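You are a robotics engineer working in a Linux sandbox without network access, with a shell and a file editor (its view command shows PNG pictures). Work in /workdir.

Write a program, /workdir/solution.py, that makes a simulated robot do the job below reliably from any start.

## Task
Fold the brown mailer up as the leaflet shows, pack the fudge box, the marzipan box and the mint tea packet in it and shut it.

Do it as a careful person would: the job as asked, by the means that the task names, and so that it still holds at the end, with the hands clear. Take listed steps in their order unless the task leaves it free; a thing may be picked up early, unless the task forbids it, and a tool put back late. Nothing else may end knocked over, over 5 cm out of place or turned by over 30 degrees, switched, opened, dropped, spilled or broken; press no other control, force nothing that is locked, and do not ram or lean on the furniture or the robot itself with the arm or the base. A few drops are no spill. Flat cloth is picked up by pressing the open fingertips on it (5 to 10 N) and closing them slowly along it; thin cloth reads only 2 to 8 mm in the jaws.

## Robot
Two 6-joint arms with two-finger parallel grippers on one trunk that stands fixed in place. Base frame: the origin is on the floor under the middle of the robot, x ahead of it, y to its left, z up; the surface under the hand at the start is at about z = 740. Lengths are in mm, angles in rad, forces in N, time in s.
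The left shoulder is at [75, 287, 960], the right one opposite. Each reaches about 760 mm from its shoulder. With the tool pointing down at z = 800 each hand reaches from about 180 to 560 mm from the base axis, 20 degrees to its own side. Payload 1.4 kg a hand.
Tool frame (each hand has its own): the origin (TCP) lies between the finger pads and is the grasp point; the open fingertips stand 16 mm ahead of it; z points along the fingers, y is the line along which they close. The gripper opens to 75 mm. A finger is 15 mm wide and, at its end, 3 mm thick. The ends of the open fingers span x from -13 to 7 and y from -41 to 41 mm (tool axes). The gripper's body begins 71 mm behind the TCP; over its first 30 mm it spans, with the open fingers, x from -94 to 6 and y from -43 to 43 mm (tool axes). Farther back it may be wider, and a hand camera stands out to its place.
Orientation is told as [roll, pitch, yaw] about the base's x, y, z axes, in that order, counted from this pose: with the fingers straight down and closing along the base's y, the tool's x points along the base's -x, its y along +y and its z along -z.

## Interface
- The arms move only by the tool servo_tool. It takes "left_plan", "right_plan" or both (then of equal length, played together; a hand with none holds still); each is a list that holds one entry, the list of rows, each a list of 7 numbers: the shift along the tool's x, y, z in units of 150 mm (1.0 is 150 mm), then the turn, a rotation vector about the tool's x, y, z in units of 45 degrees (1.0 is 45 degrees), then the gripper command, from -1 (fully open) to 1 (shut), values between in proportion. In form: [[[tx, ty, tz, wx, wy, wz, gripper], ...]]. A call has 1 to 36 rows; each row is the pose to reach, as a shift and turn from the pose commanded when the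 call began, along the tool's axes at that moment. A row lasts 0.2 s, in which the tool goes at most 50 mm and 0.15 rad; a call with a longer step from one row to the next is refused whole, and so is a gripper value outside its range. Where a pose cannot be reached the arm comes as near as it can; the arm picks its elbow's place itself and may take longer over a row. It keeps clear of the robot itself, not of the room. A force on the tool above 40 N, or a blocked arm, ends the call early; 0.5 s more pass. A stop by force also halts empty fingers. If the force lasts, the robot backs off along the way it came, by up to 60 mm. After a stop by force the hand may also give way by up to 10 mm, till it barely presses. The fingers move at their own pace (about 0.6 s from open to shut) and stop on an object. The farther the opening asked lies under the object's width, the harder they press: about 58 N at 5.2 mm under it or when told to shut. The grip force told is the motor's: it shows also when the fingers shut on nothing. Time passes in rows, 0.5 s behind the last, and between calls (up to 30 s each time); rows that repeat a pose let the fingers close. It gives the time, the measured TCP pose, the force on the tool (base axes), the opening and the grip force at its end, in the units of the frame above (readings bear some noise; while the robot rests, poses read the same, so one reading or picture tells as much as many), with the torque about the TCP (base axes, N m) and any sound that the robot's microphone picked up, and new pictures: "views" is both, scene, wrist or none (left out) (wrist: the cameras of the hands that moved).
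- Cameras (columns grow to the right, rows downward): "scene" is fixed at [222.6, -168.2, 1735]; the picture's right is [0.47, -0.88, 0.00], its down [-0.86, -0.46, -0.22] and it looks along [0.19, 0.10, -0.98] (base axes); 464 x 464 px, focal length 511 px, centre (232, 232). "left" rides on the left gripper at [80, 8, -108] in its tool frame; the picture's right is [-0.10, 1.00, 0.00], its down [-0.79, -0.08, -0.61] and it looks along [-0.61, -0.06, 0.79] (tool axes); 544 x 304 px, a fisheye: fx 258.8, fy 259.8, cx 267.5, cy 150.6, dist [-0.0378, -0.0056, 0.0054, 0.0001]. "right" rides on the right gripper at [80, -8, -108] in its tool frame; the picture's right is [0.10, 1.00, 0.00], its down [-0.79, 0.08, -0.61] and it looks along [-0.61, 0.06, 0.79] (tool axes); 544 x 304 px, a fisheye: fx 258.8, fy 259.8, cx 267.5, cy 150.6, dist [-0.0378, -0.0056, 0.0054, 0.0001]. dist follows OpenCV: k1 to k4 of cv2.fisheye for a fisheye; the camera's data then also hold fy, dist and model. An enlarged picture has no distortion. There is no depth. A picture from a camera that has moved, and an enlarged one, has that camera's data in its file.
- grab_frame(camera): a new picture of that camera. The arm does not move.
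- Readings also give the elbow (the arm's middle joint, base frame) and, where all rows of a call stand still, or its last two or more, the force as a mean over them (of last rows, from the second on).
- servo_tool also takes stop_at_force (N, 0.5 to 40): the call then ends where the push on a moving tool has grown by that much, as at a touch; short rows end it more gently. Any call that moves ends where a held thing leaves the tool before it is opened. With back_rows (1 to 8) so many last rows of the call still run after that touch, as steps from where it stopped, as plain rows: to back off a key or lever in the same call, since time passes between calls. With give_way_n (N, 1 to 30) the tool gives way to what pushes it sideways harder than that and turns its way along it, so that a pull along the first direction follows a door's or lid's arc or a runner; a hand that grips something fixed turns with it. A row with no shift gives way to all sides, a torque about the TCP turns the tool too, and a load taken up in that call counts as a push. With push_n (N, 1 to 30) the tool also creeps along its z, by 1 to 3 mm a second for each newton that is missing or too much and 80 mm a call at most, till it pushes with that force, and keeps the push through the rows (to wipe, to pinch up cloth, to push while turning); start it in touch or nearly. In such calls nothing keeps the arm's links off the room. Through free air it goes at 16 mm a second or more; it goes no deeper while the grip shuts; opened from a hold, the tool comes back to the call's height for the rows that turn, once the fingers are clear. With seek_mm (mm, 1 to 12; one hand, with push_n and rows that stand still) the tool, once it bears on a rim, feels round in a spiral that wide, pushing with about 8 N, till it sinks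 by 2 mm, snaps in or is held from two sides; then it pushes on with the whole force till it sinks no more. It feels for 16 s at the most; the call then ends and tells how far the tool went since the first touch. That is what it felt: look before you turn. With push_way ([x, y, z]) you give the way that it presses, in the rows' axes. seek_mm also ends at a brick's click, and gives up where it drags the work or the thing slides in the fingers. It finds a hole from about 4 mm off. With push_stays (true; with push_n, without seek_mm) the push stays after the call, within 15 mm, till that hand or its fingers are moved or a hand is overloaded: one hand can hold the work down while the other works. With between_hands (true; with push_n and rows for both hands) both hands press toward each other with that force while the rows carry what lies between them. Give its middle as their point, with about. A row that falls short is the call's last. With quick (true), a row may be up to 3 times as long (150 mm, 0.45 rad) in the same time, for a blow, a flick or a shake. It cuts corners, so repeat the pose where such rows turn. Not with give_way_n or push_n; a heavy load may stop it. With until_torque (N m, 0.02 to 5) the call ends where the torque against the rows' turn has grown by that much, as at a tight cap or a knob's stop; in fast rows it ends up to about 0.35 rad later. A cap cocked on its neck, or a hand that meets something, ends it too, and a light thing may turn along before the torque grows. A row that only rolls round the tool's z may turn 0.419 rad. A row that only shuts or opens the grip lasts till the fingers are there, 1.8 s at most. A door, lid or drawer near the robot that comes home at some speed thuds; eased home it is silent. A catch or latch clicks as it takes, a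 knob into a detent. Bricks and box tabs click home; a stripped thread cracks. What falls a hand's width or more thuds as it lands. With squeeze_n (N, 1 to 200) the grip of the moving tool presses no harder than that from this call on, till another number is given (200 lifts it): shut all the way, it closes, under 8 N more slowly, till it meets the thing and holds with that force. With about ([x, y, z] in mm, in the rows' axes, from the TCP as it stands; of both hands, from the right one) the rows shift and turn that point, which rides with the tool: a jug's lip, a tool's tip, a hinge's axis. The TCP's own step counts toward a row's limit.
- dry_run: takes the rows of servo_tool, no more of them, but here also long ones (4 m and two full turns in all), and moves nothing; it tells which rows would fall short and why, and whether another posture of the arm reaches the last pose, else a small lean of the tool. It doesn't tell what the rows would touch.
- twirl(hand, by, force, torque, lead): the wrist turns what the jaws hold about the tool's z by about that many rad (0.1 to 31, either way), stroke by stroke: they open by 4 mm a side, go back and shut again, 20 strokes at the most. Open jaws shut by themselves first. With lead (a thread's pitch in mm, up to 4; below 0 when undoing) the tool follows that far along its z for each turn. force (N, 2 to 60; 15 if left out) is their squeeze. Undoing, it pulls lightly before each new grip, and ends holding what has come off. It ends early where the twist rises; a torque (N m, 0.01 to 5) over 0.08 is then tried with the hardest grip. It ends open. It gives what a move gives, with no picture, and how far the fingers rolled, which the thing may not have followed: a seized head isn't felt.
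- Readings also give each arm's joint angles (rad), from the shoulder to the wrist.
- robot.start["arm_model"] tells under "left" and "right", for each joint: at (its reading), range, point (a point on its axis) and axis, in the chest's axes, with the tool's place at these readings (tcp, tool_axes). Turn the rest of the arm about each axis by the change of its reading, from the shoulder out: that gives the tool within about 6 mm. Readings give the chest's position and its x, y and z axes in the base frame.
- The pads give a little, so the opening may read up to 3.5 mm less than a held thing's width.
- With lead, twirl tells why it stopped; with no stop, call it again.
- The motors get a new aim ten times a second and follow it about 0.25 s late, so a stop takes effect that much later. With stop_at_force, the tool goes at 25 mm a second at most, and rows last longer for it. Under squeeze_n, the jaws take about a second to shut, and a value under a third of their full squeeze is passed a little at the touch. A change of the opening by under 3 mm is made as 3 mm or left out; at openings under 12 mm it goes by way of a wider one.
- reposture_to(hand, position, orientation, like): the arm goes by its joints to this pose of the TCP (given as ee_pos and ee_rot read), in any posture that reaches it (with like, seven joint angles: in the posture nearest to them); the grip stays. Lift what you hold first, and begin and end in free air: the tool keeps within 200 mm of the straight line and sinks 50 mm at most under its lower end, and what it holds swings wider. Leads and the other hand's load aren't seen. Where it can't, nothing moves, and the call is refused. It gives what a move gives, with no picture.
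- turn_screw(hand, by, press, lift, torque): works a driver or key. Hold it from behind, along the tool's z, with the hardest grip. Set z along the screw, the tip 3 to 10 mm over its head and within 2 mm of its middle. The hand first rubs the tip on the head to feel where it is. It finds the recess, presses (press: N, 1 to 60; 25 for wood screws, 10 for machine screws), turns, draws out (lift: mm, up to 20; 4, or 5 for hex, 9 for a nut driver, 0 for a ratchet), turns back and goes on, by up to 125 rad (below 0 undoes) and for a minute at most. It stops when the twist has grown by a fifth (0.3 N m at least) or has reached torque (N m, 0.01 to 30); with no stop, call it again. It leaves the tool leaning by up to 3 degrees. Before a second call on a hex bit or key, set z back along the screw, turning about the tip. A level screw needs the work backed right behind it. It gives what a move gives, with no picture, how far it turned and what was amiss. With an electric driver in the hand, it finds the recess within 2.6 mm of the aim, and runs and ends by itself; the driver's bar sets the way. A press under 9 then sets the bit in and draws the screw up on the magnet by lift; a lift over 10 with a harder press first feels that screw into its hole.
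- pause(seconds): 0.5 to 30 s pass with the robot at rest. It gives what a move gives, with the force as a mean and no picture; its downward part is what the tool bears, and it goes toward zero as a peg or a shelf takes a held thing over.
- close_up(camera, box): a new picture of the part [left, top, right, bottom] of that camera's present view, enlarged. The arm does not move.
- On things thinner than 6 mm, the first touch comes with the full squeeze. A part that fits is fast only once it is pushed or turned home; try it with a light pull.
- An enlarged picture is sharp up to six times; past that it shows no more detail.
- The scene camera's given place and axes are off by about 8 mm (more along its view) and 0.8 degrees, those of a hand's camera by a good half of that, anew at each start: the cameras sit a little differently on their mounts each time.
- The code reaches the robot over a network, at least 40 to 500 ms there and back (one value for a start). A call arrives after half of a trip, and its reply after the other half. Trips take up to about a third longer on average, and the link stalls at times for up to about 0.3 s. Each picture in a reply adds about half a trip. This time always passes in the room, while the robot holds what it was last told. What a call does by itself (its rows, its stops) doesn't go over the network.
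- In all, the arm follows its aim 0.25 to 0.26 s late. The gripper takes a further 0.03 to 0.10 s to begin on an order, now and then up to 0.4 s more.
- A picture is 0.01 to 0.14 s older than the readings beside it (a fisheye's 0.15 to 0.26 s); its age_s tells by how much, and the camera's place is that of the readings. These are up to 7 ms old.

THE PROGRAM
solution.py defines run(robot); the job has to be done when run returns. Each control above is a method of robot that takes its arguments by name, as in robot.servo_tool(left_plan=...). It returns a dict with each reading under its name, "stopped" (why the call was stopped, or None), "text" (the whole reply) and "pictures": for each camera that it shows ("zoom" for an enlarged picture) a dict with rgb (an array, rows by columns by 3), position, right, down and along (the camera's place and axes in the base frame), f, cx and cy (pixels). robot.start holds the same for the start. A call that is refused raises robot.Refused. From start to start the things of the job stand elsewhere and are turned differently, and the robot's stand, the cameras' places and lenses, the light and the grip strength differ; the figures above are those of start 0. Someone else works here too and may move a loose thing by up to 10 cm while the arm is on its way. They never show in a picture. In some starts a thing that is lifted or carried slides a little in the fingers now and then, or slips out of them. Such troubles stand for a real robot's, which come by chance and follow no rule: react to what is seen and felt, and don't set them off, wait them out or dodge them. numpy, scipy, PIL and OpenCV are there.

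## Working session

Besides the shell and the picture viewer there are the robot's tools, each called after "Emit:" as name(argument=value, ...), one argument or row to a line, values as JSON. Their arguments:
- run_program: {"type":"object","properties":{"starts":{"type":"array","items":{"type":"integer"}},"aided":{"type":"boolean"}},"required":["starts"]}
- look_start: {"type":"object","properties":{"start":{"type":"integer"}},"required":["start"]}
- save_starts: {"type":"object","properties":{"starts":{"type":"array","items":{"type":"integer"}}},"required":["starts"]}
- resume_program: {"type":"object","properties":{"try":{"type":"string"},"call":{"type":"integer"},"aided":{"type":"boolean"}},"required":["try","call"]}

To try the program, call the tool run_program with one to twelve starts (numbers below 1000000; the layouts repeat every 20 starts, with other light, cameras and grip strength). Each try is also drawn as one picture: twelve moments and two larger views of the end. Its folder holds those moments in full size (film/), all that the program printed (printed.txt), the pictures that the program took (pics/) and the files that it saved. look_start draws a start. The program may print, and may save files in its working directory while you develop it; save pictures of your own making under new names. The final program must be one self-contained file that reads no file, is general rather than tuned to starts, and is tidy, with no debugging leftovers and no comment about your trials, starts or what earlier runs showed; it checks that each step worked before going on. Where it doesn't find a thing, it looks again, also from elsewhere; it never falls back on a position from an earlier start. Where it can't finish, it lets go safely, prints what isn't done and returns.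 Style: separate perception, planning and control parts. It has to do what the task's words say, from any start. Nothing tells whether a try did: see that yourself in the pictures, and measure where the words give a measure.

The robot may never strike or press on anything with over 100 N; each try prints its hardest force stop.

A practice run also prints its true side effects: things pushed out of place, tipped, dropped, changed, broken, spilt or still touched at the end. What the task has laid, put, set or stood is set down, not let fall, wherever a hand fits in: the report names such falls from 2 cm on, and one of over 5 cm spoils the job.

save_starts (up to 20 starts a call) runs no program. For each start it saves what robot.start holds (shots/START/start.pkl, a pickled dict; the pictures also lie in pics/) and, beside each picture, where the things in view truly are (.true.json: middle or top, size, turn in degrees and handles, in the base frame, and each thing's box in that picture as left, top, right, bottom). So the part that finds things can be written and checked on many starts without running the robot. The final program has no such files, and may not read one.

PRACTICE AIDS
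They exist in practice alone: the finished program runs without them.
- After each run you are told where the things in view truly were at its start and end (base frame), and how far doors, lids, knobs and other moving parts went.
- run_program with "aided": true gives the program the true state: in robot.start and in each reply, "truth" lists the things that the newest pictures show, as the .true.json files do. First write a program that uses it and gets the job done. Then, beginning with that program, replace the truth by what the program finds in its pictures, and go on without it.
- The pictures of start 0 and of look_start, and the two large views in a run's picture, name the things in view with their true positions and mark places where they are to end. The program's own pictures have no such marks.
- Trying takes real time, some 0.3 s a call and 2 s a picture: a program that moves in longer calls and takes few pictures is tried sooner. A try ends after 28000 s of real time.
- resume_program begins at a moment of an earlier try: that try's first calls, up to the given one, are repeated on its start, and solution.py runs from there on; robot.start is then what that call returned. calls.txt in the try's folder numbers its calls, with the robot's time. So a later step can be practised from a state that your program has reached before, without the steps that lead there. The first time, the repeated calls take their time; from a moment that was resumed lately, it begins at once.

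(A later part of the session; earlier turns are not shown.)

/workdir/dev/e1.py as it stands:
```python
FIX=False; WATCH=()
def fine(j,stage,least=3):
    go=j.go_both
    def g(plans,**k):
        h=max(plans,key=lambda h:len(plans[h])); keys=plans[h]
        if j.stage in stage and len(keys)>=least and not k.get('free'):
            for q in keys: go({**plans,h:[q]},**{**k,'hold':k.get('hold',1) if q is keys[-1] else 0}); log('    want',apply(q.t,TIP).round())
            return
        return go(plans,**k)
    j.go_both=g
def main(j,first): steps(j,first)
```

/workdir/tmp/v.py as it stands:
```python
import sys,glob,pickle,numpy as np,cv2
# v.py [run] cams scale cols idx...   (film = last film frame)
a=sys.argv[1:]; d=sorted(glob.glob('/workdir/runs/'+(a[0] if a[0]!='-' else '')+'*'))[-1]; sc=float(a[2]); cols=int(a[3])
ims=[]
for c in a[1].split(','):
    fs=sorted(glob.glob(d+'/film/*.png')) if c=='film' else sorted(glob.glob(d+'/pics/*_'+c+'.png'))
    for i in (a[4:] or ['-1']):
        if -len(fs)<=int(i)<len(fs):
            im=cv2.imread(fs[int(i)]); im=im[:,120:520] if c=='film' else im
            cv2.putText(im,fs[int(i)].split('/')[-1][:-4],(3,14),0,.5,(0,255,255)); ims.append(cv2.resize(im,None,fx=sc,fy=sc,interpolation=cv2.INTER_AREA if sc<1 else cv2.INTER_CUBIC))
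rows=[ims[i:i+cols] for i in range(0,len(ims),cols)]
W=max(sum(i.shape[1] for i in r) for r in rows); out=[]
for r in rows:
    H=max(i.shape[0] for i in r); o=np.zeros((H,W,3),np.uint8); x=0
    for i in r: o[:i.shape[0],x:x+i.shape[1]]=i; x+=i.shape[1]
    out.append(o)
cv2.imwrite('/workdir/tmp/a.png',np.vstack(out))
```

```bash
cd /workdir && python3 tmp/v.py 145_start9 right 0.8 3 -6 -5 -4 -3 -2 -1
```

```text
(no output)
```

View /workdir/tmp/a.png

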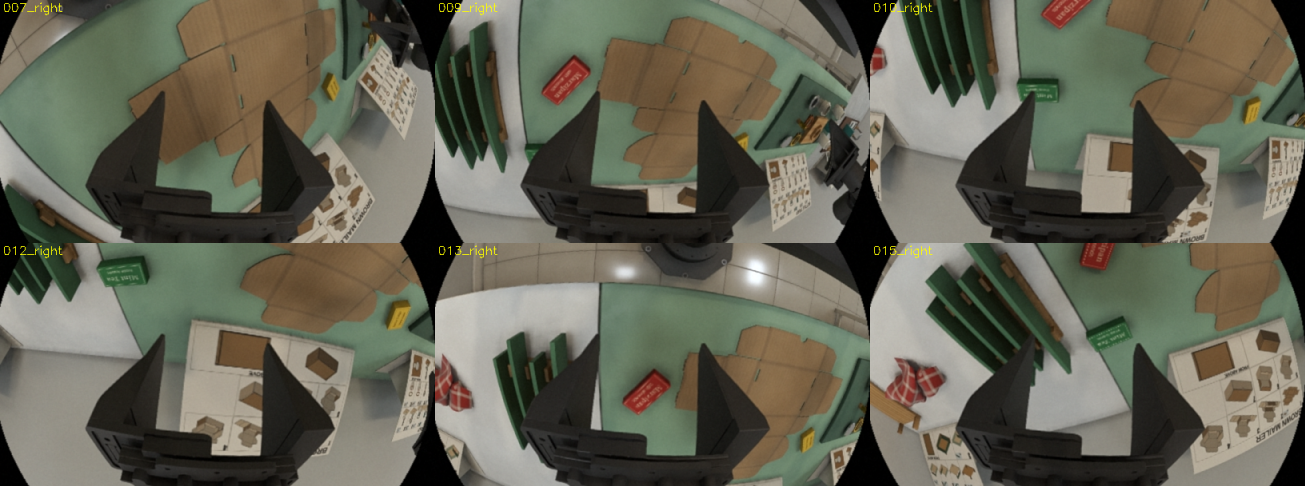

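```bash
cd /workdir && ls && wc -l src/*.py && cat final.sh mk.sh
```

```text
data
dev
final.sh
lg
mk.sh
old
pics
runs
shots
sm
solution.py
src
start0
tmp
    97 src/a_geometry.py
    72 src/b_mailer.py
    94 src/c_arm.py
   301 src/d_vision.py
   298 src/e_sight.py
   428 src/f_plan.py
   106 src/g_control.py
   205 src/h_job.py
   605 src/i_steps.py
  2206 total
cat src/*.py > solution.py
cat src/*.py dev/exp.py dev/e1.py > solution.py
```

```bash
cd /workdir && cat src/a_geometry.py src/b_mailer.py src/c_arm.py
```

```text
"""Fold the brown mailer, pack three things in it and shut it.

Lengths are in mm, forces in N and angles in degrees unless a name says otherwise.
A pose is a 4 x 4 matrix.
"""
import re

import cv2
import numpy as np
from scipy import ndimage
from scipy.spatial.transform import Rotation

# ---------------------------------------------------------------- geometry

X, Y, UP = np.eye(3)
TABLE_Z = 740.0
FINGERS_DOWN = np.diag([-1.0, 1.0, -1.0])
SIDE = {"left": 1, "right": -1}
OTHER = {"left": "right", "right": "left"}


def vec(*values):
    return np.array(values, float)


def unit(v):
    return np.asarray(v, float) / np.linalg.norm(v)


def sin(deg):
    return np.sin(np.radians(deg))


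def cos(deg):
    return np.cos(np.radians(deg))


def wrap(deg, period=360.0):
    return (deg + period / 2) % period - period / 2


def rotation(rotvec):
    return cv2.Rodrigues(np.asarray(rotvec, float))[0]


def rotvec_of(matrix):
    return Rotation.from_matrix(matrix[:3, :3]).as_rotvec()


def pose(matrix=np.eye(3), position=(0, 0, 0)):
    out = np.eye(4)
    out[:3, :3] = matrix
    out[:3, 3] = position
    return out


def shift(*offset):
    return pose(position=np.ravel(offset))


def turn(axis, deg, through=(0, 0, 0)):
    """The motion that turns about a line."""
    matrix = rotation(unit(axis) * np.radians(deg))
    return pose(matrix, through - matrix @ through)


def inverse(t):
    return pose(t[:3, :3].T, -t[:3, :3].T @ t[:3, 3])


def apply(t, points):
    return np.asarray(points, float) @ t[:3, :3].T + t[:3, 3]


def blend(a, b, part):
    matrix = a[:3, :3] @ rotation(part * rotvec_of(a[:3, :3].T @ b[:3, :3]))
    return pose(matrix, a[:3, 3] + part * (b[:3, 3] - a[:3, 3]))


def distance(a, b):
    return np.linalg.norm(a[:3, 3] - b[:3, 3])


def on_table(x, y, yaw):
    return shift(x, y, TABLE_Z) @ turn(UP, yaw)


def yaw_of(t):
    return np.degrees(np.arctan2(t[1, 0] - t[0, 1], t[0, 0] + t[1, 1]))


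def tool_pose(point, along, closing, tool_point=(0, 0, 16)):
    """The tool pose that puts tool_point at point, with the fingers pointing along a direction."""
    z = unit(along)
    y = unit(closing - z * np.dot(closing, z))
    matrix = np.column_stack([np.cross(y, z), y, z])
    return pose(matrix, point - matrix @ tool_point)


# ---------------------------------------------------------------- the mailer's build
# Mailer axes: u towards the lid, v to the left, z up from the table. Panels are given as they lie flat.

CARD = 3.0
BASE_U, BASE_V = 59.0, 93.2
EAR_V, WING_V = 89.8, 82.4
WALL_TOP_V, INNER_V, SIDE_EDGE_V = 156.2, 163.1, 223.0
FRONT_EDGE_U, LID_U, FLAP_U, FLAP_EDGE_U = -121.0, 122.0, 235.0, 290.5


class Panel:
    """A flat piece of the blank, hinged to its parent along a crease. The base tips about its back edge."""

    def __init__(self, parent, crease, outward, outline):
        self.parent = parent
        self.crease = vec(*crease, CARD / 2)
        self.outward = vec(*outward, 0)
        self.axis = np.cross(self.outward, UP)
        self.outline = np.array(outline, float)
        if cv2.contourArea(self.outline.astype(np.float32), True) < 0:
            self.outline = self.outline[::-1]


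def both_halves(half):
    return half + [(u, -v) for u, v in reversed(half)]


def build_panels():
    notch = [(FRONT_EDGE_U + 10.5 * sin(a), 10.5 * cos(a)) for a in (0, 36, 72)]
    panels = {
        "base": Panel(None, (BASE_U, 0), (-1, 0), both_halves([(-BASE_U, BASE_V), (BASE_U, BASE_V)])),
        "front": Panel("base", (-BASE_U, 0), (-1, 0), both_halves([(-BASE_U, EAR_V), (FRONT_EDGE_U, EAR_V)] + notch)),
        "back": Panel("base", (BASE_U, 0), (1, 0), both_halves([(BASE_U, EAR_V), (LID_U, EAR_V)])),
        "lid": Panel("back", (LID_U, 0), (1, 0), both_halves([(LID_U, WING_V), (FLAP_U, WING_V)])),
        "flap": Panel("lid", (FLAP_U, 0), (1, 0), both_halves([(FLAP_U, 76.5), (268, 76), (277, 74.5), (284, 70),
                                                               (288.5, 63), (FLAP_EDGE_U, 55)])),
    }
    ear = [(61.5, EAR_V), (61.5, 140), (65.5, 143.8), (102.5, 143.8), (117, 120), (119.5, EAR_V)]
    wing = [(124.5, WING_V), (126.5, 91), (131.5, 100), (140, 111), (151, 121), (174, 134.8), (210.5, 134.8),
            (228.5, WING_V)]
    outer = [(-59.7, BASE_V), (-59.7, WALL_TOP_V), (59.7, WALL_TOP_V), (59.7, BASE_V)]
    top = [(-56, WALL_TOP_V), (-56, INNER_V), (56, INNER_V), (56, WALL_TOP_V)]
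    edge = [(20, SIDE_EDGE_V), (22, SIDE_EDGE_V + 2.3), (40, SIDE_EDGE_V + 2.3), (42, SIDE_EDGE_V), (52.5, SIDE_EDGE_V),
            (55.7, INNER_V)]
    inner = [(-u, v) for u, v in reversed(edge)] + edge
    for side, s in SIDE.items():
        for name, parent, crease_u, crease_v, outline in (
                ("front ear", "front", -90, EAR_V, [(-u, v) for u, v in ear]),
                ("back ear", "back", 90, EAR_V, ear),
                ("wing", "lid", 180, WING_V, wing),
                ("outer", "base", 0, BASE_V, outer),
                ("top", f"{side} outer", 0, WALL_TOP_V, top),
                ("inner", f"{side} top", 0, INNER_V, inner)):
            panels[f"{side} {name}"] = Panel(parent, (crease_u, s * crease_v), (0, s), [(u, s * v) for u, v in outline])
    return panels


PANELS = build_panels()
NAMES = list(PANELS)
ITEMS = {"fudge box": vec(82, 42, 18), "marzipan box": vec(78, 36, 18), "mint tea packet": vec(74, 44, 18)}


def folded(name, angles):
    """The motion that takes a panel from flat to its place at these crease angles, in the mailer's axes."""
    t = np.eye(4)
    while name:
        panel = PANELS[name]
        t = turn(panel.axis, angles.get(name, 0.0), panel.crease) @ t
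        name = panel.parent
    return t


# ---------------------------------------------------------------- the robot's build

JOINTS = [0, 1, 3, 4, 5, 6]
STIFFNESS = vec(320, 320, 320, 15, 15, 10)
TRUNK_FRONT, TRUNK_TOP, SHOULDER_RADIUS = 146.0, 868.0, 44.0
REACH_MARGIN = 0.015
TIP = vec(0, 0, 16)
HAND_BALLS = np.array([(x, s * y, z, radius) for s in (1, -1) for x, y, z, radius in
                       ((-10, 42, -15, 32), (-40, 20, -85, 66), (100, 28, -108, 12), (100, 28, -142, 12))], float)
HAND_BLOCKS = np.array([((-30, -45, -17), (6, 45, 16)), ((-55, -52, -38), (6, 52, -17)), ((-100, -56, -200), (20, 56, -38)),
                        ((0, -28, -142), (100, 28, -108))], float)


class Arm:
    """Kinematics of one arm."""

    def __init__(self, start, hand):
        model = start["arm_model"][hand]
        chest = vec(*start["chest position"])
        self.at = np.array(model["at"], float)[JOINTS]
        self.range = np.array(model["range"], float)[JOINTS]
        self.points = np.array(model["point"], float)[JOINTS] + chest
        self.axes = np.array([unit(model["axis"][j]) for j in JOINTS])
        self.tool = pose(Rotation.from_matrix(np.array(model["tool_axes"], float).T).as_matrix(), model["tcp"] + chest)
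        self.home = vec(0, 0, 1, 1, 1, 0) * np.pi / 2
        self.home_tool, points, axes = self.forward(self.home)
        self.signs = np.sign([axes[0, 2], axes[4, 0], axes[5, 2]])
        self.shoulder = points[0]
        wrist = vec(points[5, 0], points[5, 1], points[4, 2])
        self.wrist_in_tool = apply(inverse(self.home_tool), wrist)
        links = np.diff(np.vstack([points[:4], wrist]), axis=0)
        self.links = links[:, 0] + 1j * links[:, 2]

    def forward(self, q):
        """The tool's pose, and each joint's point and axis."""
        t, points, axes = np.eye(4), [], []
        for point, axis, angle in zip(self.points, self.axes, q - self.at):
            points.append(apply(t, point))
            axes.append(t[:3, :3] @ axis)
            t = t @ turn(axis, np.degrees(angle), point)
        return t @ self.tool, np.array(points), np.array(axes)

    def solve(self, t):
        """The joint angles for a pose, and their least distance (rad) to a limit: below 0 out of reach."""
        wrist = apply(t, self.wrist_in_tool) - self.shoulder
        azimuth = np.arctan2(wrist[1], wrist[0])
        m = rotation(-azimuth * UP) @ t[:3, :3] @ self.home_tool[:3, :3].T
        pitch = np.arctan2(m[0, 2], m[2, 2])
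        swing, roll = -np.arcsin(np.clip(m[1, 2], -1, 1)), np.arctan2(m[1, 0], m[1, 1])
        base, upper, fore, last = self.links
        goal = np.hypot(wrist[0], wrist[1]) + 1j * wrist[2] - base - last * np.exp(-1j * pitch)
        bend = (abs(goal) ** 2 - abs(upper) ** 2 - abs(fore) ** 2) / (2 * abs(upper * fore))
        elbow = np.arccos(np.clip(bend, -1, 1)) + np.angle(fore / upper)
        lift = np.angle((upper + fore * np.exp(-1j * elbow)) / goal)
        q = self.home + vec(self.signs[0] * azimuth, lift, elbow, pitch - lift - elbow,
                            self.signs[1] * swing, self.signs[2] * roll)
        return q, min((q - self.range[:, 0]).min(), (self.range[:, 1] - q).min(), 0.55 * (0.992 - bend))

    def room(self, t):
        """How far (rad) a pose stays from the joints' limits and from the trunk; below 0 it is out of reach."""
        q, margin = self.solve(t)
        joints = self.forward(q)[1]
        points = np.vstack([apply(t, HAND_BALLS[:, :3]), joints[3:5]])
        radii = np.r_[HAND_BALLS[:, 3], 59, 49]
        beyond = points[:, ::2] - (TRUNK_FRONT, TRUNK_TOP)
        gaps = np.hypot(*np.maximum(beyond, 0).T) + np.minimum(beyond.max(1), 0) - radii
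        to_shoulder = np.linalg.norm(points - joints[1], axis=1) - radii - SHOULDER_RADIUS
        return min(margin, gaps.min() / 200, to_shoulder.min() / 200)

    def eased(self, t, command=lambda t: t, margin=REACH_MARGIN):
        """The command for a pose, which is leant about the fingertips as little as the reach demands."""
        if self.room(command(t)) > margin:
            return command(t)
        tip = apply(t, TIP)
        for deg in range(3, 40, 3):
            best = max((command(turn(vec(cos(way), sin(way), 0), deg, tip) @ t) for way in range(0, 360, 45)), key=self.room)
            if self.room(best) > margin:
                return best
        return command(t)

    def loaded(self, t, force, at, moment):
        """The pose to command so that the soft joints, held at t, exert a force and a moment (N m)."""
        q, _ = self.solve(t)
        here, points, axes = self.forward(q)
        torque = np.cross(axes, at - points) @ force / 1000 + axes @ moment
        return self.forward(q + torque / STIFFNESS)[0] @ inverse(here) @ t


def hand_gap(t, points):
    """How near the hand, at a pose of its tool, comes to some points."""
    local = apply(inverse(t), points)[:, None]
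    return np.linalg.norm(local - np.clip(local, HAND_BLOCKS[:, 0], HAND_BLOCKS[:, 1]), axis=2).min(initial=100)
```

```bash
cd /workdir && cat src/d_vision.py src/e_sight.py
```

```text
# ---------------------------------------------------------------- perception: pictures

CARD_TINT = vec(0.24, 0.37)
GRIPPER_IN_PICTURE = np.s_[280:300, 200:340]
COARSE = 4


def ramp(values, zero, one):
    return np.clip((values - zero) / (one - zero), 0, 1)


def tints(rgb):
    """Log ratios red to green and green to blue, and the log brightness."""
    logs = np.log(cv2.GaussianBlur(rgb.astype(np.float32), (0, 0), 0.7) + 4)
    return logs[..., 0] - logs[..., 1], logs[..., 1] - logs[..., 2], logs.max(2)


def colour_cast(rgb):
    """How far the card in a picture is off its usual tint; None if little card shows."""
    red, yellow, light = tints(rgb)
    card = (red > 0.13) & (red < 0.42) & (yellow > 0.27) & (yellow < 0.65) & (light > np.log(90))
    return vec(np.median(red[card]), np.median(yellow[card])) - CARD_TINT if card.mean() > 0.03 else None


class View:
    """A hand's picture, its camera, and how much each pixel looks like card, like a hand or like an item."""

    def __init__(self, picture, cast):
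        axes = np.column_stack([picture["right"], picture["down"], picture["along"]])
        self.pose = pose(Rotation.from_matrix(axes).as_matrix(), picture["position"])
        self.focal, self.centre = vec(picture["f"], picture["fy"]), vec(picture["cx"], picture["cy"])
        self.angles = np.linspace(0, 1.45, 300)
        self.radii = self.angles * np.polyval([*picture["dist"][::-1], 1], self.angles ** 2)
        self.rgb = picture["rgb"]
        red, yellow, self.light = tints(self.rgb)
        self.red, self.yellow = red, yellow = red - float(cast[0]), yellow - float(cast[1])
        brown, off_brown = 0.53 * red + 0.85 * yellow, 0.85 * red - 0.53 * yellow
        over_hand = self.light - float(np.median(self.light[GRIPPER_IN_PICTURE]))
        self.card = ramp(brown - 0.14 * ramp(over_hand, 0.7, 0.2), 0.27, 0.38) * ramp(abs(off_brown + 0.01), 0.17, 0.08)
        self.items = {"fudge box": ramp(yellow, 0.7, 0.9) * ramp(off_brown, -0.12, -0.22) * ramp(red, -0.1, 0),
                      "marzipan box": ramp(red, 0.35, 0.55) * ramp(off_brown, 0.17, 0.3),
                      "mint tea packet": ramp(0.7 * yellow - 0.7 * red, 0.42, 0.58) * ramp(red, -0.15, -0.27)}
        coloured = np.maximum.reduce(list(self.items.values()))
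        self.dark = ramp(over_hand + 0.35 * ramp(off_brown, -0.08, -0.16), 0.85, 0.65) * (1 - np.maximum(self.card, coloured))
        self.cover = np.maximum(self.dark, coloured)
        self.size = vec(*self.light.shape[::-1])
        self.evidence = cv2.resize(self.card - np.clip(1 - self.card - self.cover, 0, 1), None, fx=1 / COARSE,
                                   fy=1 / COARSE, interpolation=cv2.INTER_AREA)

    def pixels(self, points):
        """Where points, given in the camera's axes, show."""
        aside = np.hypot(points[:, 0], points[:, 1]) + 1e-9
        radius = np.interp(np.arctan2(aside, points[:, 2]), self.angles, self.radii)
        return self.centre + self.focal * points[:, :2] * (radius / aside)[:, None]

    def rays(self, pixels):
        """The directions, in the camera's axes, in which pixels look."""
        flat = (pixels - self.centre) / self.focal
        radius = np.hypot(flat[:, 0], flat[:, 1]) + 1e-9
        angle = np.interp(radius, self.radii, self.angles)
        return np.column_stack([flat * (np.sin(angle) / radius)[:, None], np.cos(angle)])

    def shows(self, pixels):
        in_circle = np.hypot(*((pixels - self.centre) / self.focal).T) < 1.02
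        return in_circle & (pixels > 2).all(1) & (pixels < self.size - 3).all(1)

    def profiles(self, layer, pixels, normals, steps):
        """A layer's values along each normal, averaged a little across it."""
        along = pixels[:, None] + normals[:, None] * steps[:, None]
        sideways = (normals[:, ::-1] * (1.5, -1.5))[:, None]
        return np.mean([cv2.remap(layer, (along + k * sideways).astype(np.float32), None, cv2.INTER_LINEAR,
                                  borderMode=cv2.BORDER_REPLICATE) for k in (-1, 0, 1)], axis=0)

    def plain_patches(self):
        """Numbers the stretches of the picture that show no edge, no card and no hand; the rest is 0."""
        slopes = [cv2.Sobel(cv2.GaussianBlur(layer, (0, 0), 1.2), cv2.CV_32F, *way, scale=1 / 8)
                  for layer in (self.light, self.red, self.yellow) for way in ((1, 0), (0, 1))]
        plain = (np.linalg.norm(slopes, axis=0) < 0.03) & (self.card < 0.3) & (self.dark < 0.5)
        return ndimage.label(ndimage.minimum_filter(plain, 3))[0]

    def card_within(self, polygons):
        """How much more card than ground shows within polygons, given in the camera's axes."""
        mask = np.zeros(self.evidence.shape, np.uint8)
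        corners = ((self.pixels(np.vstack(polygons)) + 0.5) / COARSE - 0.5) * 16
        for polygon in np.split(corners.astype(np.int32), np.cumsum([len(p) for p in polygons])[:-1]):
            cv2.fillPoly(mask, [polygon], 1, shift=4)
        return float((mask * self.evidence).sum())


# ---------------------------------------------------------------- perception: fitting outlines to pictures

def twist(x, about=(0, 0, 0)):
    """The motion of a shift x[:3] and a turn x[3:] about a point."""
    matrix = rotation(np.radians(x[3:6]))
    return pose(matrix, x[:3] + about - matrix @ about)


def rigid_slopes(points, outward, frame):
    """How far points go outward for each unit of a twist in a frame's own axes."""
    matrix = frame[:3, :3]
    return np.hstack([outward @ matrix, np.radians(np.cross(points - frame[:3, 3], outward) @ matrix)])


class Outline:
    """Points of a model's outline in a camera's axes, and how they go outward with each parameter."""

    def __init__(self, points, outward, slopes, lengths, before_itself=None):
        self.points, self.outward, self.slopes, self.lengths = points, outward, slopes, lengths
        self.before_itself = np.zeros(len(points), bool) if before_itself is None else before_itself


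class Looks:
    """What tells a thing in a view: its own pixels, those that may hide it, and the layers that change at its edge."""

    def __init__(self, view, own, cover, layers):
        self.view, self.own, self.cover, self.layers = view, own, cover, layers

    def edges(self, pixels, normals, before_itself, spreads):
        """The likeliest offset of the edge along each normal, its clearness (0 to 1), and whether it is covered."""
        reach = int(min(45, 3 * spreads.max() + 3))
        steps = np.arange(-reach - 7.0, reach + 8)
        own, cover, light = (self.view.profiles(layer, pixels, normals, steps)
                             for layer in (self.own, self.cover, self.view.light))

        def mean(values, first, last):
            return sum(values[:, 7 + k:8 + k + 2 * reach] for k in range(first, last + 1)) / (last + 1 - first)

        ground = np.clip(1 - own - cover, 0, 1)
        to_ground = (0.5 * (mean(ground, 1, 1) - mean(ground, -1, -1) + mean(ground, 1, 3) - mean(ground, -3, -1))
                     * ramp(mean(own, -7, -2), 0.15, 0.6))
        to_itself = (np.tanh(abs(mean(light, 1, 2) - mean(light, -2, -1)) / 0.25)
                     * ramp(mean(own, -7, -1), 0.3, 0.7) * ramp(mean(own, 2, 6), 0.5, 0.9))
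        strength = np.where(before_itself[:, None], to_itself, to_ground)
        offsets = steps[7:-7]
        peaks = (strength >= np.roll(strength, 1, 1)) & (strength >= np.roll(strength, -1, 1))
        best = (peaks * strength / (1 + (offsets / (1.5 * spreads[:, None])) ** 2)).argmax(1)
        found = offsets[best] + ~before_itself * self.halfway(pixels + normals * offsets[best][:, None], normals)
        covered = np.maximum(mean(cover, -6, -3), mean(cover, 2, 5))[:, reach] > 0.5
        return found, ramp(strength[np.arange(len(best)), best], 0.15, 0.6), covered

    def halfway(self, pixels, normals):
        """How far along each normal the colour is half way from the inner to the outer one."""
        colours = np.dstack([self.view.profiles(layer, pixels, normals, np.arange(-5.0, 6)) for layer in self.layers])
        inner = colours[:, :3].mean(1)
        change = colours[:, -3:].mean(1) - inner
        part = np.einsum("nkc,nc->nk", colours[:, 2:-2] - inner[:, None], change)
        return np.clip(3.5 - np.clip(part / ((change ** 2).sum(1)[:, None] + 1e-4), 0, 1).sum(1), -1.5, 1.5)

    def match(self, outline, prior):
        """Pairs an outline with edges. For each point: offset, spread, clearness, worth, whether seen, and slopes."""
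        pixels = self.view.pixels(outline.points)
        normals = (self.view.pixels(outline.points + 0.1 * outline.outward) - pixels) * 10
        scale = np.linalg.norm(normals, axis=1)
        slopes = outline.slopes * scale[:, None]
        spreads = np.hypot(np.sqrt(((slopes @ prior) * slopes).sum(1)), 1 + 0.3 * scale)
        offsets, clear, covered = self.edges(pixels, normals / scale[:, None], outline.before_itself, spreads)
        worth = np.minimum(1, scale * outline.lengths / 10) * np.where(outline.before_itself, 0.4, 1)
        return offsets, spreads, clear, worth, ~covered, slopes


class Fit:
    """The parameters that lay a model's outlines on the edges in pictures, near a Gaussian prior about zero."""

    def __init__(self, all_looks, model, prior, rounds=8):
        firmness = np.linalg.inv(prior)
        self.x, self.covariance, self.share, self.support, self.against = np.zeros(len(prior)), prior, 0.0, 0.0, 0.0
        for index in range(rounds):
            self.outlines = model(self.x)
            matches = [looks.match(outline, prior * 0.27 ** index)
                       for looks, outline in zip(all_looks, self.outlines) if len(outline.points)]
            if not matches:
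                return
            offsets, spreads, clear, worth, seen, slopes = (np.concatenate(values) for values in zip(*matches))
            step = np.zeros(len(prior))
            for _ in range(3):
                weights = worth * clear / (1 + ((offsets - slopes @ step) / spreads) ** 2) ** 2 / (1.5 * spreads) ** 2
                normal = slopes.T * weights @ slopes + firmness
                step = np.linalg.solve(normal, slopes.T * weights @ offsets - firmness @ self.x)
            self.x = self.x + step
        self.covariance = np.linalg.inv(normal)
        self.worth, self.agrees = worth * seen, (clear > 0.3) & (abs(offsets - slopes @ step) < 1.5 * spreads)
        self.support, self.against = self.worth @ self.agrees, self.worth @ ~self.agrees
        self.share = self.support / (self.support + self.against + 1)


def polyline(corners, spacing):
    """Points along a line through corners, and its direction at each."""
    points, directions = [], []
    for a, b in zip(corners, corners[1:]):
        count = max(1, round(np.linalg.norm(b - a) / spacing))
        points += [a + (b - a) * (k + 0.5) / count for k in range(count)]
        directions += [unit(b - a)] * count
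    return np.array(points), np.array(directions)


def across(points, directions):
    """Unit vectors at right angles to lines and to the rays that see them, and how unshortened the lines show."""
    normals = np.cross(directions, points / np.linalg.norm(points, axis=1)[:, None])
    extent = np.linalg.norm(normals, axis=1) + 1e-9
    return normals / extent[:, None], extent


FINGER_OUTLINE = np.array([(6, 18.5, -36), (6, 14.8, -27), (6, 10.3, -17), (6, 6, -3), (6, 2.9, 16.3), (6, 0, 16.2),
                           (-5.5, 0, 16), (-21.8, 0, -4.5), (-34, 0, -25)])


def find_mount(view, tool, width):
    """Where the camera truly sits in the tool's axes, told by the outline of the open fingers; None if unclear."""
    nominal = inverse(view.pose) @ tool
    sides = [(s, *polyline((FINGER_OUTLINE + width / 2 * Y) * (1, s, 1), 1.5)) for s in (1, -1)]
    places = np.vstack([points for _, points, _ in sides])
    directions = np.vstack([s * along for s, _, along in sides])

    def model(x):
        frame = nominal @ twist(x)
        points = apply(frame, places)
        outward, extent = across(points, directions @ frame[:3, :3].T)
        return [Outline(points, -outward, rigid_slopes(points, -outward, frame), 4 * extent)]

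    fit = Fit([Looks(view, view.dark, 0 * view.dark, [view.light])], model, np.diag(vec(5, 5, 5, 0.4, 0.4, 0.4) ** 2), 9)
    return inverse(nominal @ twist(fit.x)) if fit.share > 0.92 else None


# ---------------------------------------------------------------- perception: how the mailer looks

def panel_rim():
    """Points along the panels' rims: panel, place, direction, and whether the rim is a crease there."""
    rim = []
    for index, (name, panel) in enumerate(PANELS.items()):
        hinges = [p for n, p in PANELS.items() if p.parent and name in (n, p.parent)]
        corners = [vec(*corner, CARD / 2) for corner in (*panel.outline, panel.outline[0])]
        for point, direction in zip(*polyline(corners, 5)):
            crease = any(abs((point - p.crease) @ p.outward) + abs(direction @ p.outward) < 0.1 for p in hinges)
            rim.append((index, *point, *direction, crease))
    rim = np.array(rim)
    return rim[:, 0].astype(int), rim[:, 1:4], rim[:, 4:7], rim[:, 7] > 0


def panel_faces():
    """The planes that bound each panel, outward normal first."""
    faces = []
    for panel in PANELS.values():
        hull = cv2.convexHull(panel.outline.astype(np.float32))[:, 0].astype(float)
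        normals = [unit((b[1] - a[1], a[0] - b[0], 0)) for a, b in zip(hull, np.roll(hull, -1, 0))]
        faces.append(np.array([(0, 0, 1, -CARD), (0, 0, -1, 0)] + [(*n, -n[:2] @ a) for n, a in zip(normals, hull)]))
    return faces


def lineage(name):
    return [name] + lineage(PANELS[name].parent) if name else []


RIM_PANEL, RIM_PLACE, RIM_DIRECTION, RIM_IS_CREASE = panel_rim()
FACES = panel_faces()
FIRST_FACE = np.cumsum([0] + [len(faces) for faces in FACES[:-1]])
MOVED_BY = np.array([[crease in lineage(name) for crease in NAMES] for name in NAMES])


class Shape:
    """The mailer at some crease angles, in the axes of a camera."""

    def __init__(self, place, angles):
        self.place, frames = place, {None: place}
        for (name, panel), angle in zip(PANELS.items(), angles):
            frames[name] = frames[panel.parent] @ turn(panel.axis, angle, panel.crease)
        self.frames = np.array([frames[name] for name in NAMES])
        self.rim = np.einsum("nij,nj->ni", self.frames[RIM_PANEL, :3, :3], RIM_PLACE) + self.frames[RIM_PANEL, :3, 3]

    def polygons(self):
        return [self.rim[RIM_PANEL == index][::2] for index in range(len(NAMES))]

    def depths(self, points):
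        """How far the ray towards each point goes to each panel; infinite where it misses."""
        faces = np.vstack([faces @ inverse(frame) for faces, frame in zip(FACES, self.frames)]).astype(np.float32)
        slope = faces[:, :3] @ (points.T / np.linalg.norm(points, axis=1)).astype(np.float32) + np.float32(1e-9)
        reach = -faces[:, 3:] / slope
        enter = np.maximum.reduceat(np.where(slope < 0, reach, 0), FIRST_FACE)
< truncated lines 280-314 >
...gn_a, sign_b, (-1, 1)
                points, along = polyline((ends + UP) * size / 2, 3)
                places.append(points)
                directions.append(along)
    points = apply(frame, np.vstack(places))
    outward, extent = across(points, np.vstack(directions) @ frame[:3, :3].T)
    outward *= np.sign(((points - apply(frame, UP * size[2] / 2)) * outward).sum(1))[:, None]
    shown = view.shows(view.pixels(points))
    return Outline(points[shown], outward[shown], rigid_slopes(points, outward, frame)[shown], 6 * extent[shown])


def item_blobs(name, view, camera, floor):
    """Rough poses of the patches that have an item's colour and no more than about its size."""
    length, width, height = ITEMS[name]
    mask = cv2.morphologyEx((view.items[name] > 0.5).astype(np.uint8), cv2.MORPH_CLOSE, np.ones((5, 5), np.uint8))
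    for contour in cv2.findContours(mask, cv2.RETR_EXTERNAL, cv2.CHAIN_APPROX_NONE)[0]:
        rays = view.rays(contour[:, 0].astype(float)) @ camera[:3, :3].T
        if len(rays) < 30 or rays[:, 2].max() > -0.25:
            continue
        spots = (camera[:3, 3] + rays * (floor + 0.6 * height - camera[2, 3]) / rays[:, 2:])[:, :2].astype(np.float32)
        centre, sides, yaw = cv2.minAreaRect(spots)
        if 0.3 * length * width < cv2.contourArea(spots) and max(sides) < length + 35 and min(sides) < width + 35:
            for quarter in (0, 90):
                yield shift(*centre, floor) @ turn(UP, yaw + quarter)


def find_item(name, view, camera, floor=TABLE_Z):
    """The pose of an item in a view and how well it fits; None if it does not show clearly."""
    closed = cv2.morphologyEx(view.items[name], cv2.MORPH_CLOSE, np.ones((7, 7), np.uint8))
    looks = Looks(view, closed, view.dark * (1 - closed), [view.red, view.yellow])
    found = []
    for guess in item_blobs(name, view, camera, floor):
        place = inverse(camera) @ guess
        fit = Fit([looks], lambda x: [block_outline(place @ twist(x), ITEMS[name], view)],
                  np.diag(vec(8, 8, 1, 0.2, 0.2, 12) ** 2))
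        variance = np.diag(fit.covariance)[[0, 1, 5]].max()
        if fit.share > 0.6 and variance < 16:
            found.append((fit.share - variance / 40, guess @ twist(fit.x * (1, 1, 0, 0, 0, 1))))
    return max(found, key=lambda pair: pair[0], default=None)


# ---------------------------------------------------------------- perception: the free table

class Ground:
    """A map of the free table: plain ground that reaches to the blank with no edge between, and what lies on it."""

    CELL = 5.0
    XS, YS = np.arange(150, 750, CELL), np.arange(-550, 550, CELL)

    def __init__(self, blank, sightings):
        points = np.stack(np.meshgrid(self.XS, self.YS, [TABLE_Z], indexing="ij"), -1).reshape(-1, 3)
        self.free, votes = self.cells(blank, 15), 0
        beside = (self.cells(blank, 25) & ~self.cells(blank, 10)).ravel()
        for view, camera in sightings:
            pixels = view.pixels(apply(inverse(camera), points))
            shown, patches = view.shows(pixels), np.zeros(len(points), int)
            patches[shown] = view.plain_patches()[tuple(np.int32(pixels[shown]).T[::-1])]
            votes += (patches > 0) & (np.bincount(patches, beside)[patches] >= 8)
        self.free |= votes.reshape(self.free.shape) >= 2

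    def cells(self, polygons, margin=0):
        mask = np.zeros((len(self.XS), len(self.YS)), np.uint8)
        for polygon in polygons:
            cv2.fillPoly(mask, [np.int32(np.round((polygon[:, 1::-1] - (self.YS[0], self.XS[0])) / self.CELL))], 1)
        return ndimage.distance_transform_edt(mask == 0) * self.CELL <= margin

    def add(self, polygons):
        self.free = ndimage.binary_closing(self.free | self.cells(polygons, 12), iterations=4)

    def share_free(self, polygon):
        return self.free[self.cells([polygon])].mean()

    def middle(self, y):
        """The middle of the free table's width where the mailer is worked, or as near to it as 60 mm from y."""
        free = self.YS[self.free[(self.XS > 290) & (self.XS < 450)].mean(0) > 0.4]
        return np.clip((free.min(initial=y) + free.max(initial=y)) / 2, y - 60, y + 60)


# ---------------------------------------------------------------- perception: what is believed

ARM_DOUBT = vec(1.5, 1.5, 1.5, 2.2, 2.2, 2.5, 0.4, 0.4, 0.7, 0.5, 5, 8, 5)
ARM_SAG = vec(0, 0, 0, 0, 0, 0, 0, 0, 0.8, 1.4, 0, 0, 0)
PICTURE_DOUBT = vec(0.8, 0.8, 0.5, 0.25, 0.25, 0.25)
ARM_STATE = {"left": np.s_[0:13], "right": np.s_[13:26]}
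BOX_STATE, ANGLE_STATE = np.s_[26:32], np.s_[32:49]
STATES = 49
GOOD_SHARE, SURE_SHARE = 0.7, 0.85


class ArmError:
    """How a hand truly lies off its reading: joint offsets, joints that sag under its weight, and a shift."""

    def __init__(self, arm, hand):
        self.arm, self.values = arm, ARM_SAG
        self.middle = self.joint_slopes(pose(FINGERS_DOWN, (360, 80 * SIDE[hand], 800)))[:3]

    def joint_slopes(self, t):
        """The tool's twist about its TCP for each joint parameter."""
        _, points, axes = self.arm.forward(self.arm.solve(t)[0])
        levers = np.cross(axes, apply(t, (-20, 0, -110)) - points) @ -UP / 100
        turns = np.hstack([np.eye(6), np.diag(levers)[:, 1:5]])
        return np.vstack([np.radians(np.cross(axes, t[:3, 3] - points)).T, axes.T]) @ turns

    def slopes(self, t):
        slopes = self.joint_slopes(t)
        slopes[:3] -= self.middle
        return np.hstack([slopes, np.eye(6, 3)])

    def true_pose(self, read):
        return twist(self.slopes(read) @ self.values, read[:3, 3]) @ read

    def read_pose(self, true):
        read = true
        for _ in range(2):
            read = read @ inverse(self.true_pose(read)) @ true
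        return read


class Shot:
    """A hand's picture, with the pose that the hand read and its camera's place on it."""

    def __init__(self, hand, view, read, mount, error):
        self.hand, self.view, self.read, self.mount = hand, view, read, mount
        self.slopes = error.slopes(read)
        self.looks = Looks(view, view.card, view.cover, [view.red, view.yellow])

    def camera(self, errors, noise=0.0):
        return twist(self.slopes @ errors[ARM_STATE[self.hand]] + noise, self.read[:3, 3]) @ self.read @ self.mount


class Belief:
    """The arms' errors, the mailer's place and its crease angles, with their covariance."""

    def __init__(self, errors, box, angles, covariance):
        self.errors, self.box, self.angles, self.covariance = errors, box, angles, covariance
        self.share = self.support = self.against = self.score = 0.0

    @staticmethod
    def at_start(box):
        doubts = np.r_[ARM_DOUBT, ARM_DOUBT, 1, 1, 0.3, 0.15, 0.15, 1, np.full(len(NAMES), 0.2)]
        return Belief(np.r_[ARM_SAG, ARM_SAG], box, dict.fromkeys(NAMES, 0.0), np.diag(doubts ** 2))

    def assuming(self, angles=(), doubt=8.0, box=None, slide=0.0):
        """The belief after a change: some creases at new angles, and the mailer moved, give or take a slide."""
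        added = np.zeros(STATES)
        added[BOX_STATE] = vec(1, 1, 0, 0, 0, 0.4) * slide
        added[ANGLE_STATE] = [doubt * (name in angles and (name != "base" or angles[name] > 0)) for name in NAMES]
        return Belief(self.errors, self.box if box is None else box, {**self.angles, **dict(angles)},
                      self.covariance + np.diag(added ** 2))

    def knowing(self, angles):
        """The belief with some creases at angles that are beyond doubt."""
        free = np.ones(STATES)
        free[ANGLE_STATE] = [name not in angles for name in NAMES]
        covariance = self.covariance * np.outer(free, free) + np.diag(1 - free) * 0.2
        return Belief(self.errors, self.box, {**self.angles, **angles}, covariance)

    def rocked(self):
        """The belief that the mailer has rocked from its base onto its back wall, or the other way."""
        return self.assuming({"base": 0 if self.angles["base"] > 5 else self.angles["back"], "back": self.angles["back"]})

    def doubt(self, crease):
        return np.sqrt(np.diag(self.covariance)[ANGLE_STATE][NAMES.index(crease)])

    def overlap(self, shots):
        """A function that tells, for a pose of the mailer, how well its silhouette covers the card in the pictures."""
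        polygons = Shape(np.eye(4), [self.angles[name] for name in NAMES]).polygons()
        cameras = [(shot.view, inverse(shot.camera(self.errors))) for shot in shots]
        return lambda box: sum(view.card_within([apply(eye @ box, p) for p in polygons]) for view, eye in cameras)

    def searched(self, shots, step=48.0):
        """The belief with the mailer slid, in ever smaller steps, to where its silhouette fits best."""
        overlap = self.overlap(shots)
        best = overlap(self.box), self.box
        while step > 2:
            moves = [shift(s * step * way) for way in (X, Y) for s in (1, -1)] + [turn(UP, s * step / 3) for s in (1, -1)]
            tried = max(((overlap(best[1] @ move), best[1] @ move) for move in moves), key=lambda pair: pair[0])
            best, step = (tried, step) if tried[0] > best[0] else (best, step / 2)
        return self.assuming(box=best[1], slide=8)

    def fitted(self, shots):
        """The belief refined by pictures; its share and score tell how well they agree with it."""
        angles = np.array([self.angles[name] for name in NAMES])
        noises = [np.s_[STATES + 6 * k:STATES + 6 * k + 6] for k in range(len(shots))]

        def outline(x, shot, noise):
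            eye = inverse(shot.camera(self.errors + x[:BOX_STATE.start], x[noise]))
            found = Shape(eye @ self.box @ twist(x[BOX_STATE]), angles + x[ANGLE_STATE]).outline(shot.view)
            by_hand = -rigid_slopes(found.points, found.outward, eye @ shift(shot.read[:3, 3]))
            slopes = np.zeros((len(by_hand), len(x)))
            slopes[:, BOX_STATE.start:STATES], slopes[:, noise] = found.slopes, by_hand
            slopes[:, ARM_STATE[shot.hand]] = by_hand @ shot.slopes
            found.slopes = slopes
            return found

        prior = np.diag(np.r_[np.zeros(STATES), np.tile(PICTURE_DOUBT, len(shots)) ** 2])
        prior[:STATES, :STATES] = self.covariance
        fit = Fit([shot.looks for shot in shots], lambda x: [outline(x, *pair) for pair in zip(shots, noises)], prior)
        after = Belief(self.errors + fit.x[:BOX_STATE.start], self.box @ twist(fit.x[BOX_STATE]),
                       dict(zip(NAMES, angles + fit.x[ANGLE_STATE])), fit.covariance[:STATES, :STATES])
        after.share, after.support, after.against, after.fit = fit.share, fit.support, fit.against, fit
        after.score = fit.support - fit.against + after.overlap(shots)(after.box) / 8
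        return after


class Sight:
    """Keeps the belief up to date from the hands' pictures."""

    def __init__(self, errors):
        self.errors, self.belief, self.ground, self.items = errors, None, None, {}
        self.casts, self.mounts = {hand: [] for hand in SIDE}, {hand: [] for hand in SIDE}

    def learn_camera(self, hand, picture, read, width):
        """Notes a camera's colour cast and its place on the hand."""
        cast = colour_cast(picture["rgb"])
        self.casts[hand] += [] if cast is None else [cast]
        mount = find_mount(self.view(hand, picture), read, width)
        self.mounts[hand] += [] if mount is None else [mount]

    def view(self, hand, picture):
        return View(picture, np.median(self.casts[hand] or [(0, 0)], axis=0))

    def shot(self, hand, picture, read):
        view = self.view(hand, picture)
        mounts = self.mounts[hand] or [inverse(read) @ view.pose]
        mount = pose(Rotation.from_matrix([m[:3, :3] for m in mounts]).mean().as_matrix(), np.median(mounts, axis=0)[:3, 3])
        return Shot(hand, view, read, mount, self.errors[hand])

    def adopt(self, belief):
        self.belief = belief
        for hand, error in self.errors.items():
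            error.values = belief.errors[ARM_STATE[hand]]

    def find_blank(self, shots):
        """Looks for the flat blank anywhere before the robot; tells whether it was found."""
        guesses = [Belief.at_start(on_table(360, 0, yaw)).searched(shots, 96) for yaw in (-40, 0, 40)]
        best = max((guess.assuming(slide=15).fitted(shots) for guess in guesses), key=lambda belief: belief.score)
        if best.share > GOOD_SHARE and best.support > 40:
            self.adopt(best)
        return self.belief is best

    def refine(self, shots, prior):
        """Adopts the fit of a belief to pictures if they agree with it, and returns the fit."""
        fitted = prior.fitted(shots)
        if fitted.share > GOOD_SHARE:
            self.adopt(fitted)
        return fitted

    @staticmethod
    def likeliest(shots, priors):
        return max((prior.fitted(shots) for prior in priors), key=lambda fit: fit.score)

    def ranked(self, shots, priors):
        """The fits of rival beliefs, the best first; the mailer is sought farther off if none fits well."""
        fits = [prior.fitted(shots) for prior in priors]
        if max(fit.share for fit in fits) < SURE_SHARE:
            priors = priors + [prior.rocked() for prior in priors if 10 < prior.angles["back"] < 70]
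            fits += [prior.searched(shots).fitted(shots) for prior in priors]
        return sorted(fits, key=lambda fit: -fit.score)

    def map_ground(self, shots):
        blank = Shape(self.belief.box, np.zeros(len(NAMES))).polygons()
        self.ground = Ground(blank, [(shot.view, shot.camera(self.belief.errors)) for shot in shots])

    def spot_items(self, shots, names, floor=TABLE_Z):
        """Notes where the named items show in the pictures; tells whether all of them did."""
        complete = True
        for name in names:
            found = [find_item(name, shot.view, shot.camera(self.belief.errors), floor) for shot in shots]
            if any(found):
                self.items[name] = max(filter(None, found), key=lambda pair: pair[0])[1]
            complete &= any(found)
        return complete

    def span_in_tray(self, name, shot):
        """How far across the tray an item reaches that lies in it; None if it is not seen to lie there."""
        eye = inverse(self.belief.box) @ shot.camera(self.belief.errors)
        mask = cv2.morphologyEx((shot.view.items[name] > 0.5).astype(np.uint8), cv2.MORPH_OPEN, np.ones((3, 3), np.uint8))
        patches = ndimage.label(ndimage.maximum_filter(mask, 5))[0][mask > 0]
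        rays = shot.view.rays(np.argwhere(mask)[:, ::-1].astype(float)) @ eye[:3, :3].T
        spots = (eye[:3, 3] + rays * (CARD + ITEMS[name][2] - eye[2, 3]) / rays[:, 2:])[:, :2]
        inside = (abs(spots) < (BASE_U, BASE_V)).all(1)
        largest = patches == np.bincount(patches[inside], minlength=1).argmax()
        if (largest & inside).sum() > max(300, 0.9 * largest.sum()):
            return tuple(np.percentile(spots[largest & inside, 1], (1, 99)))
        return None
```

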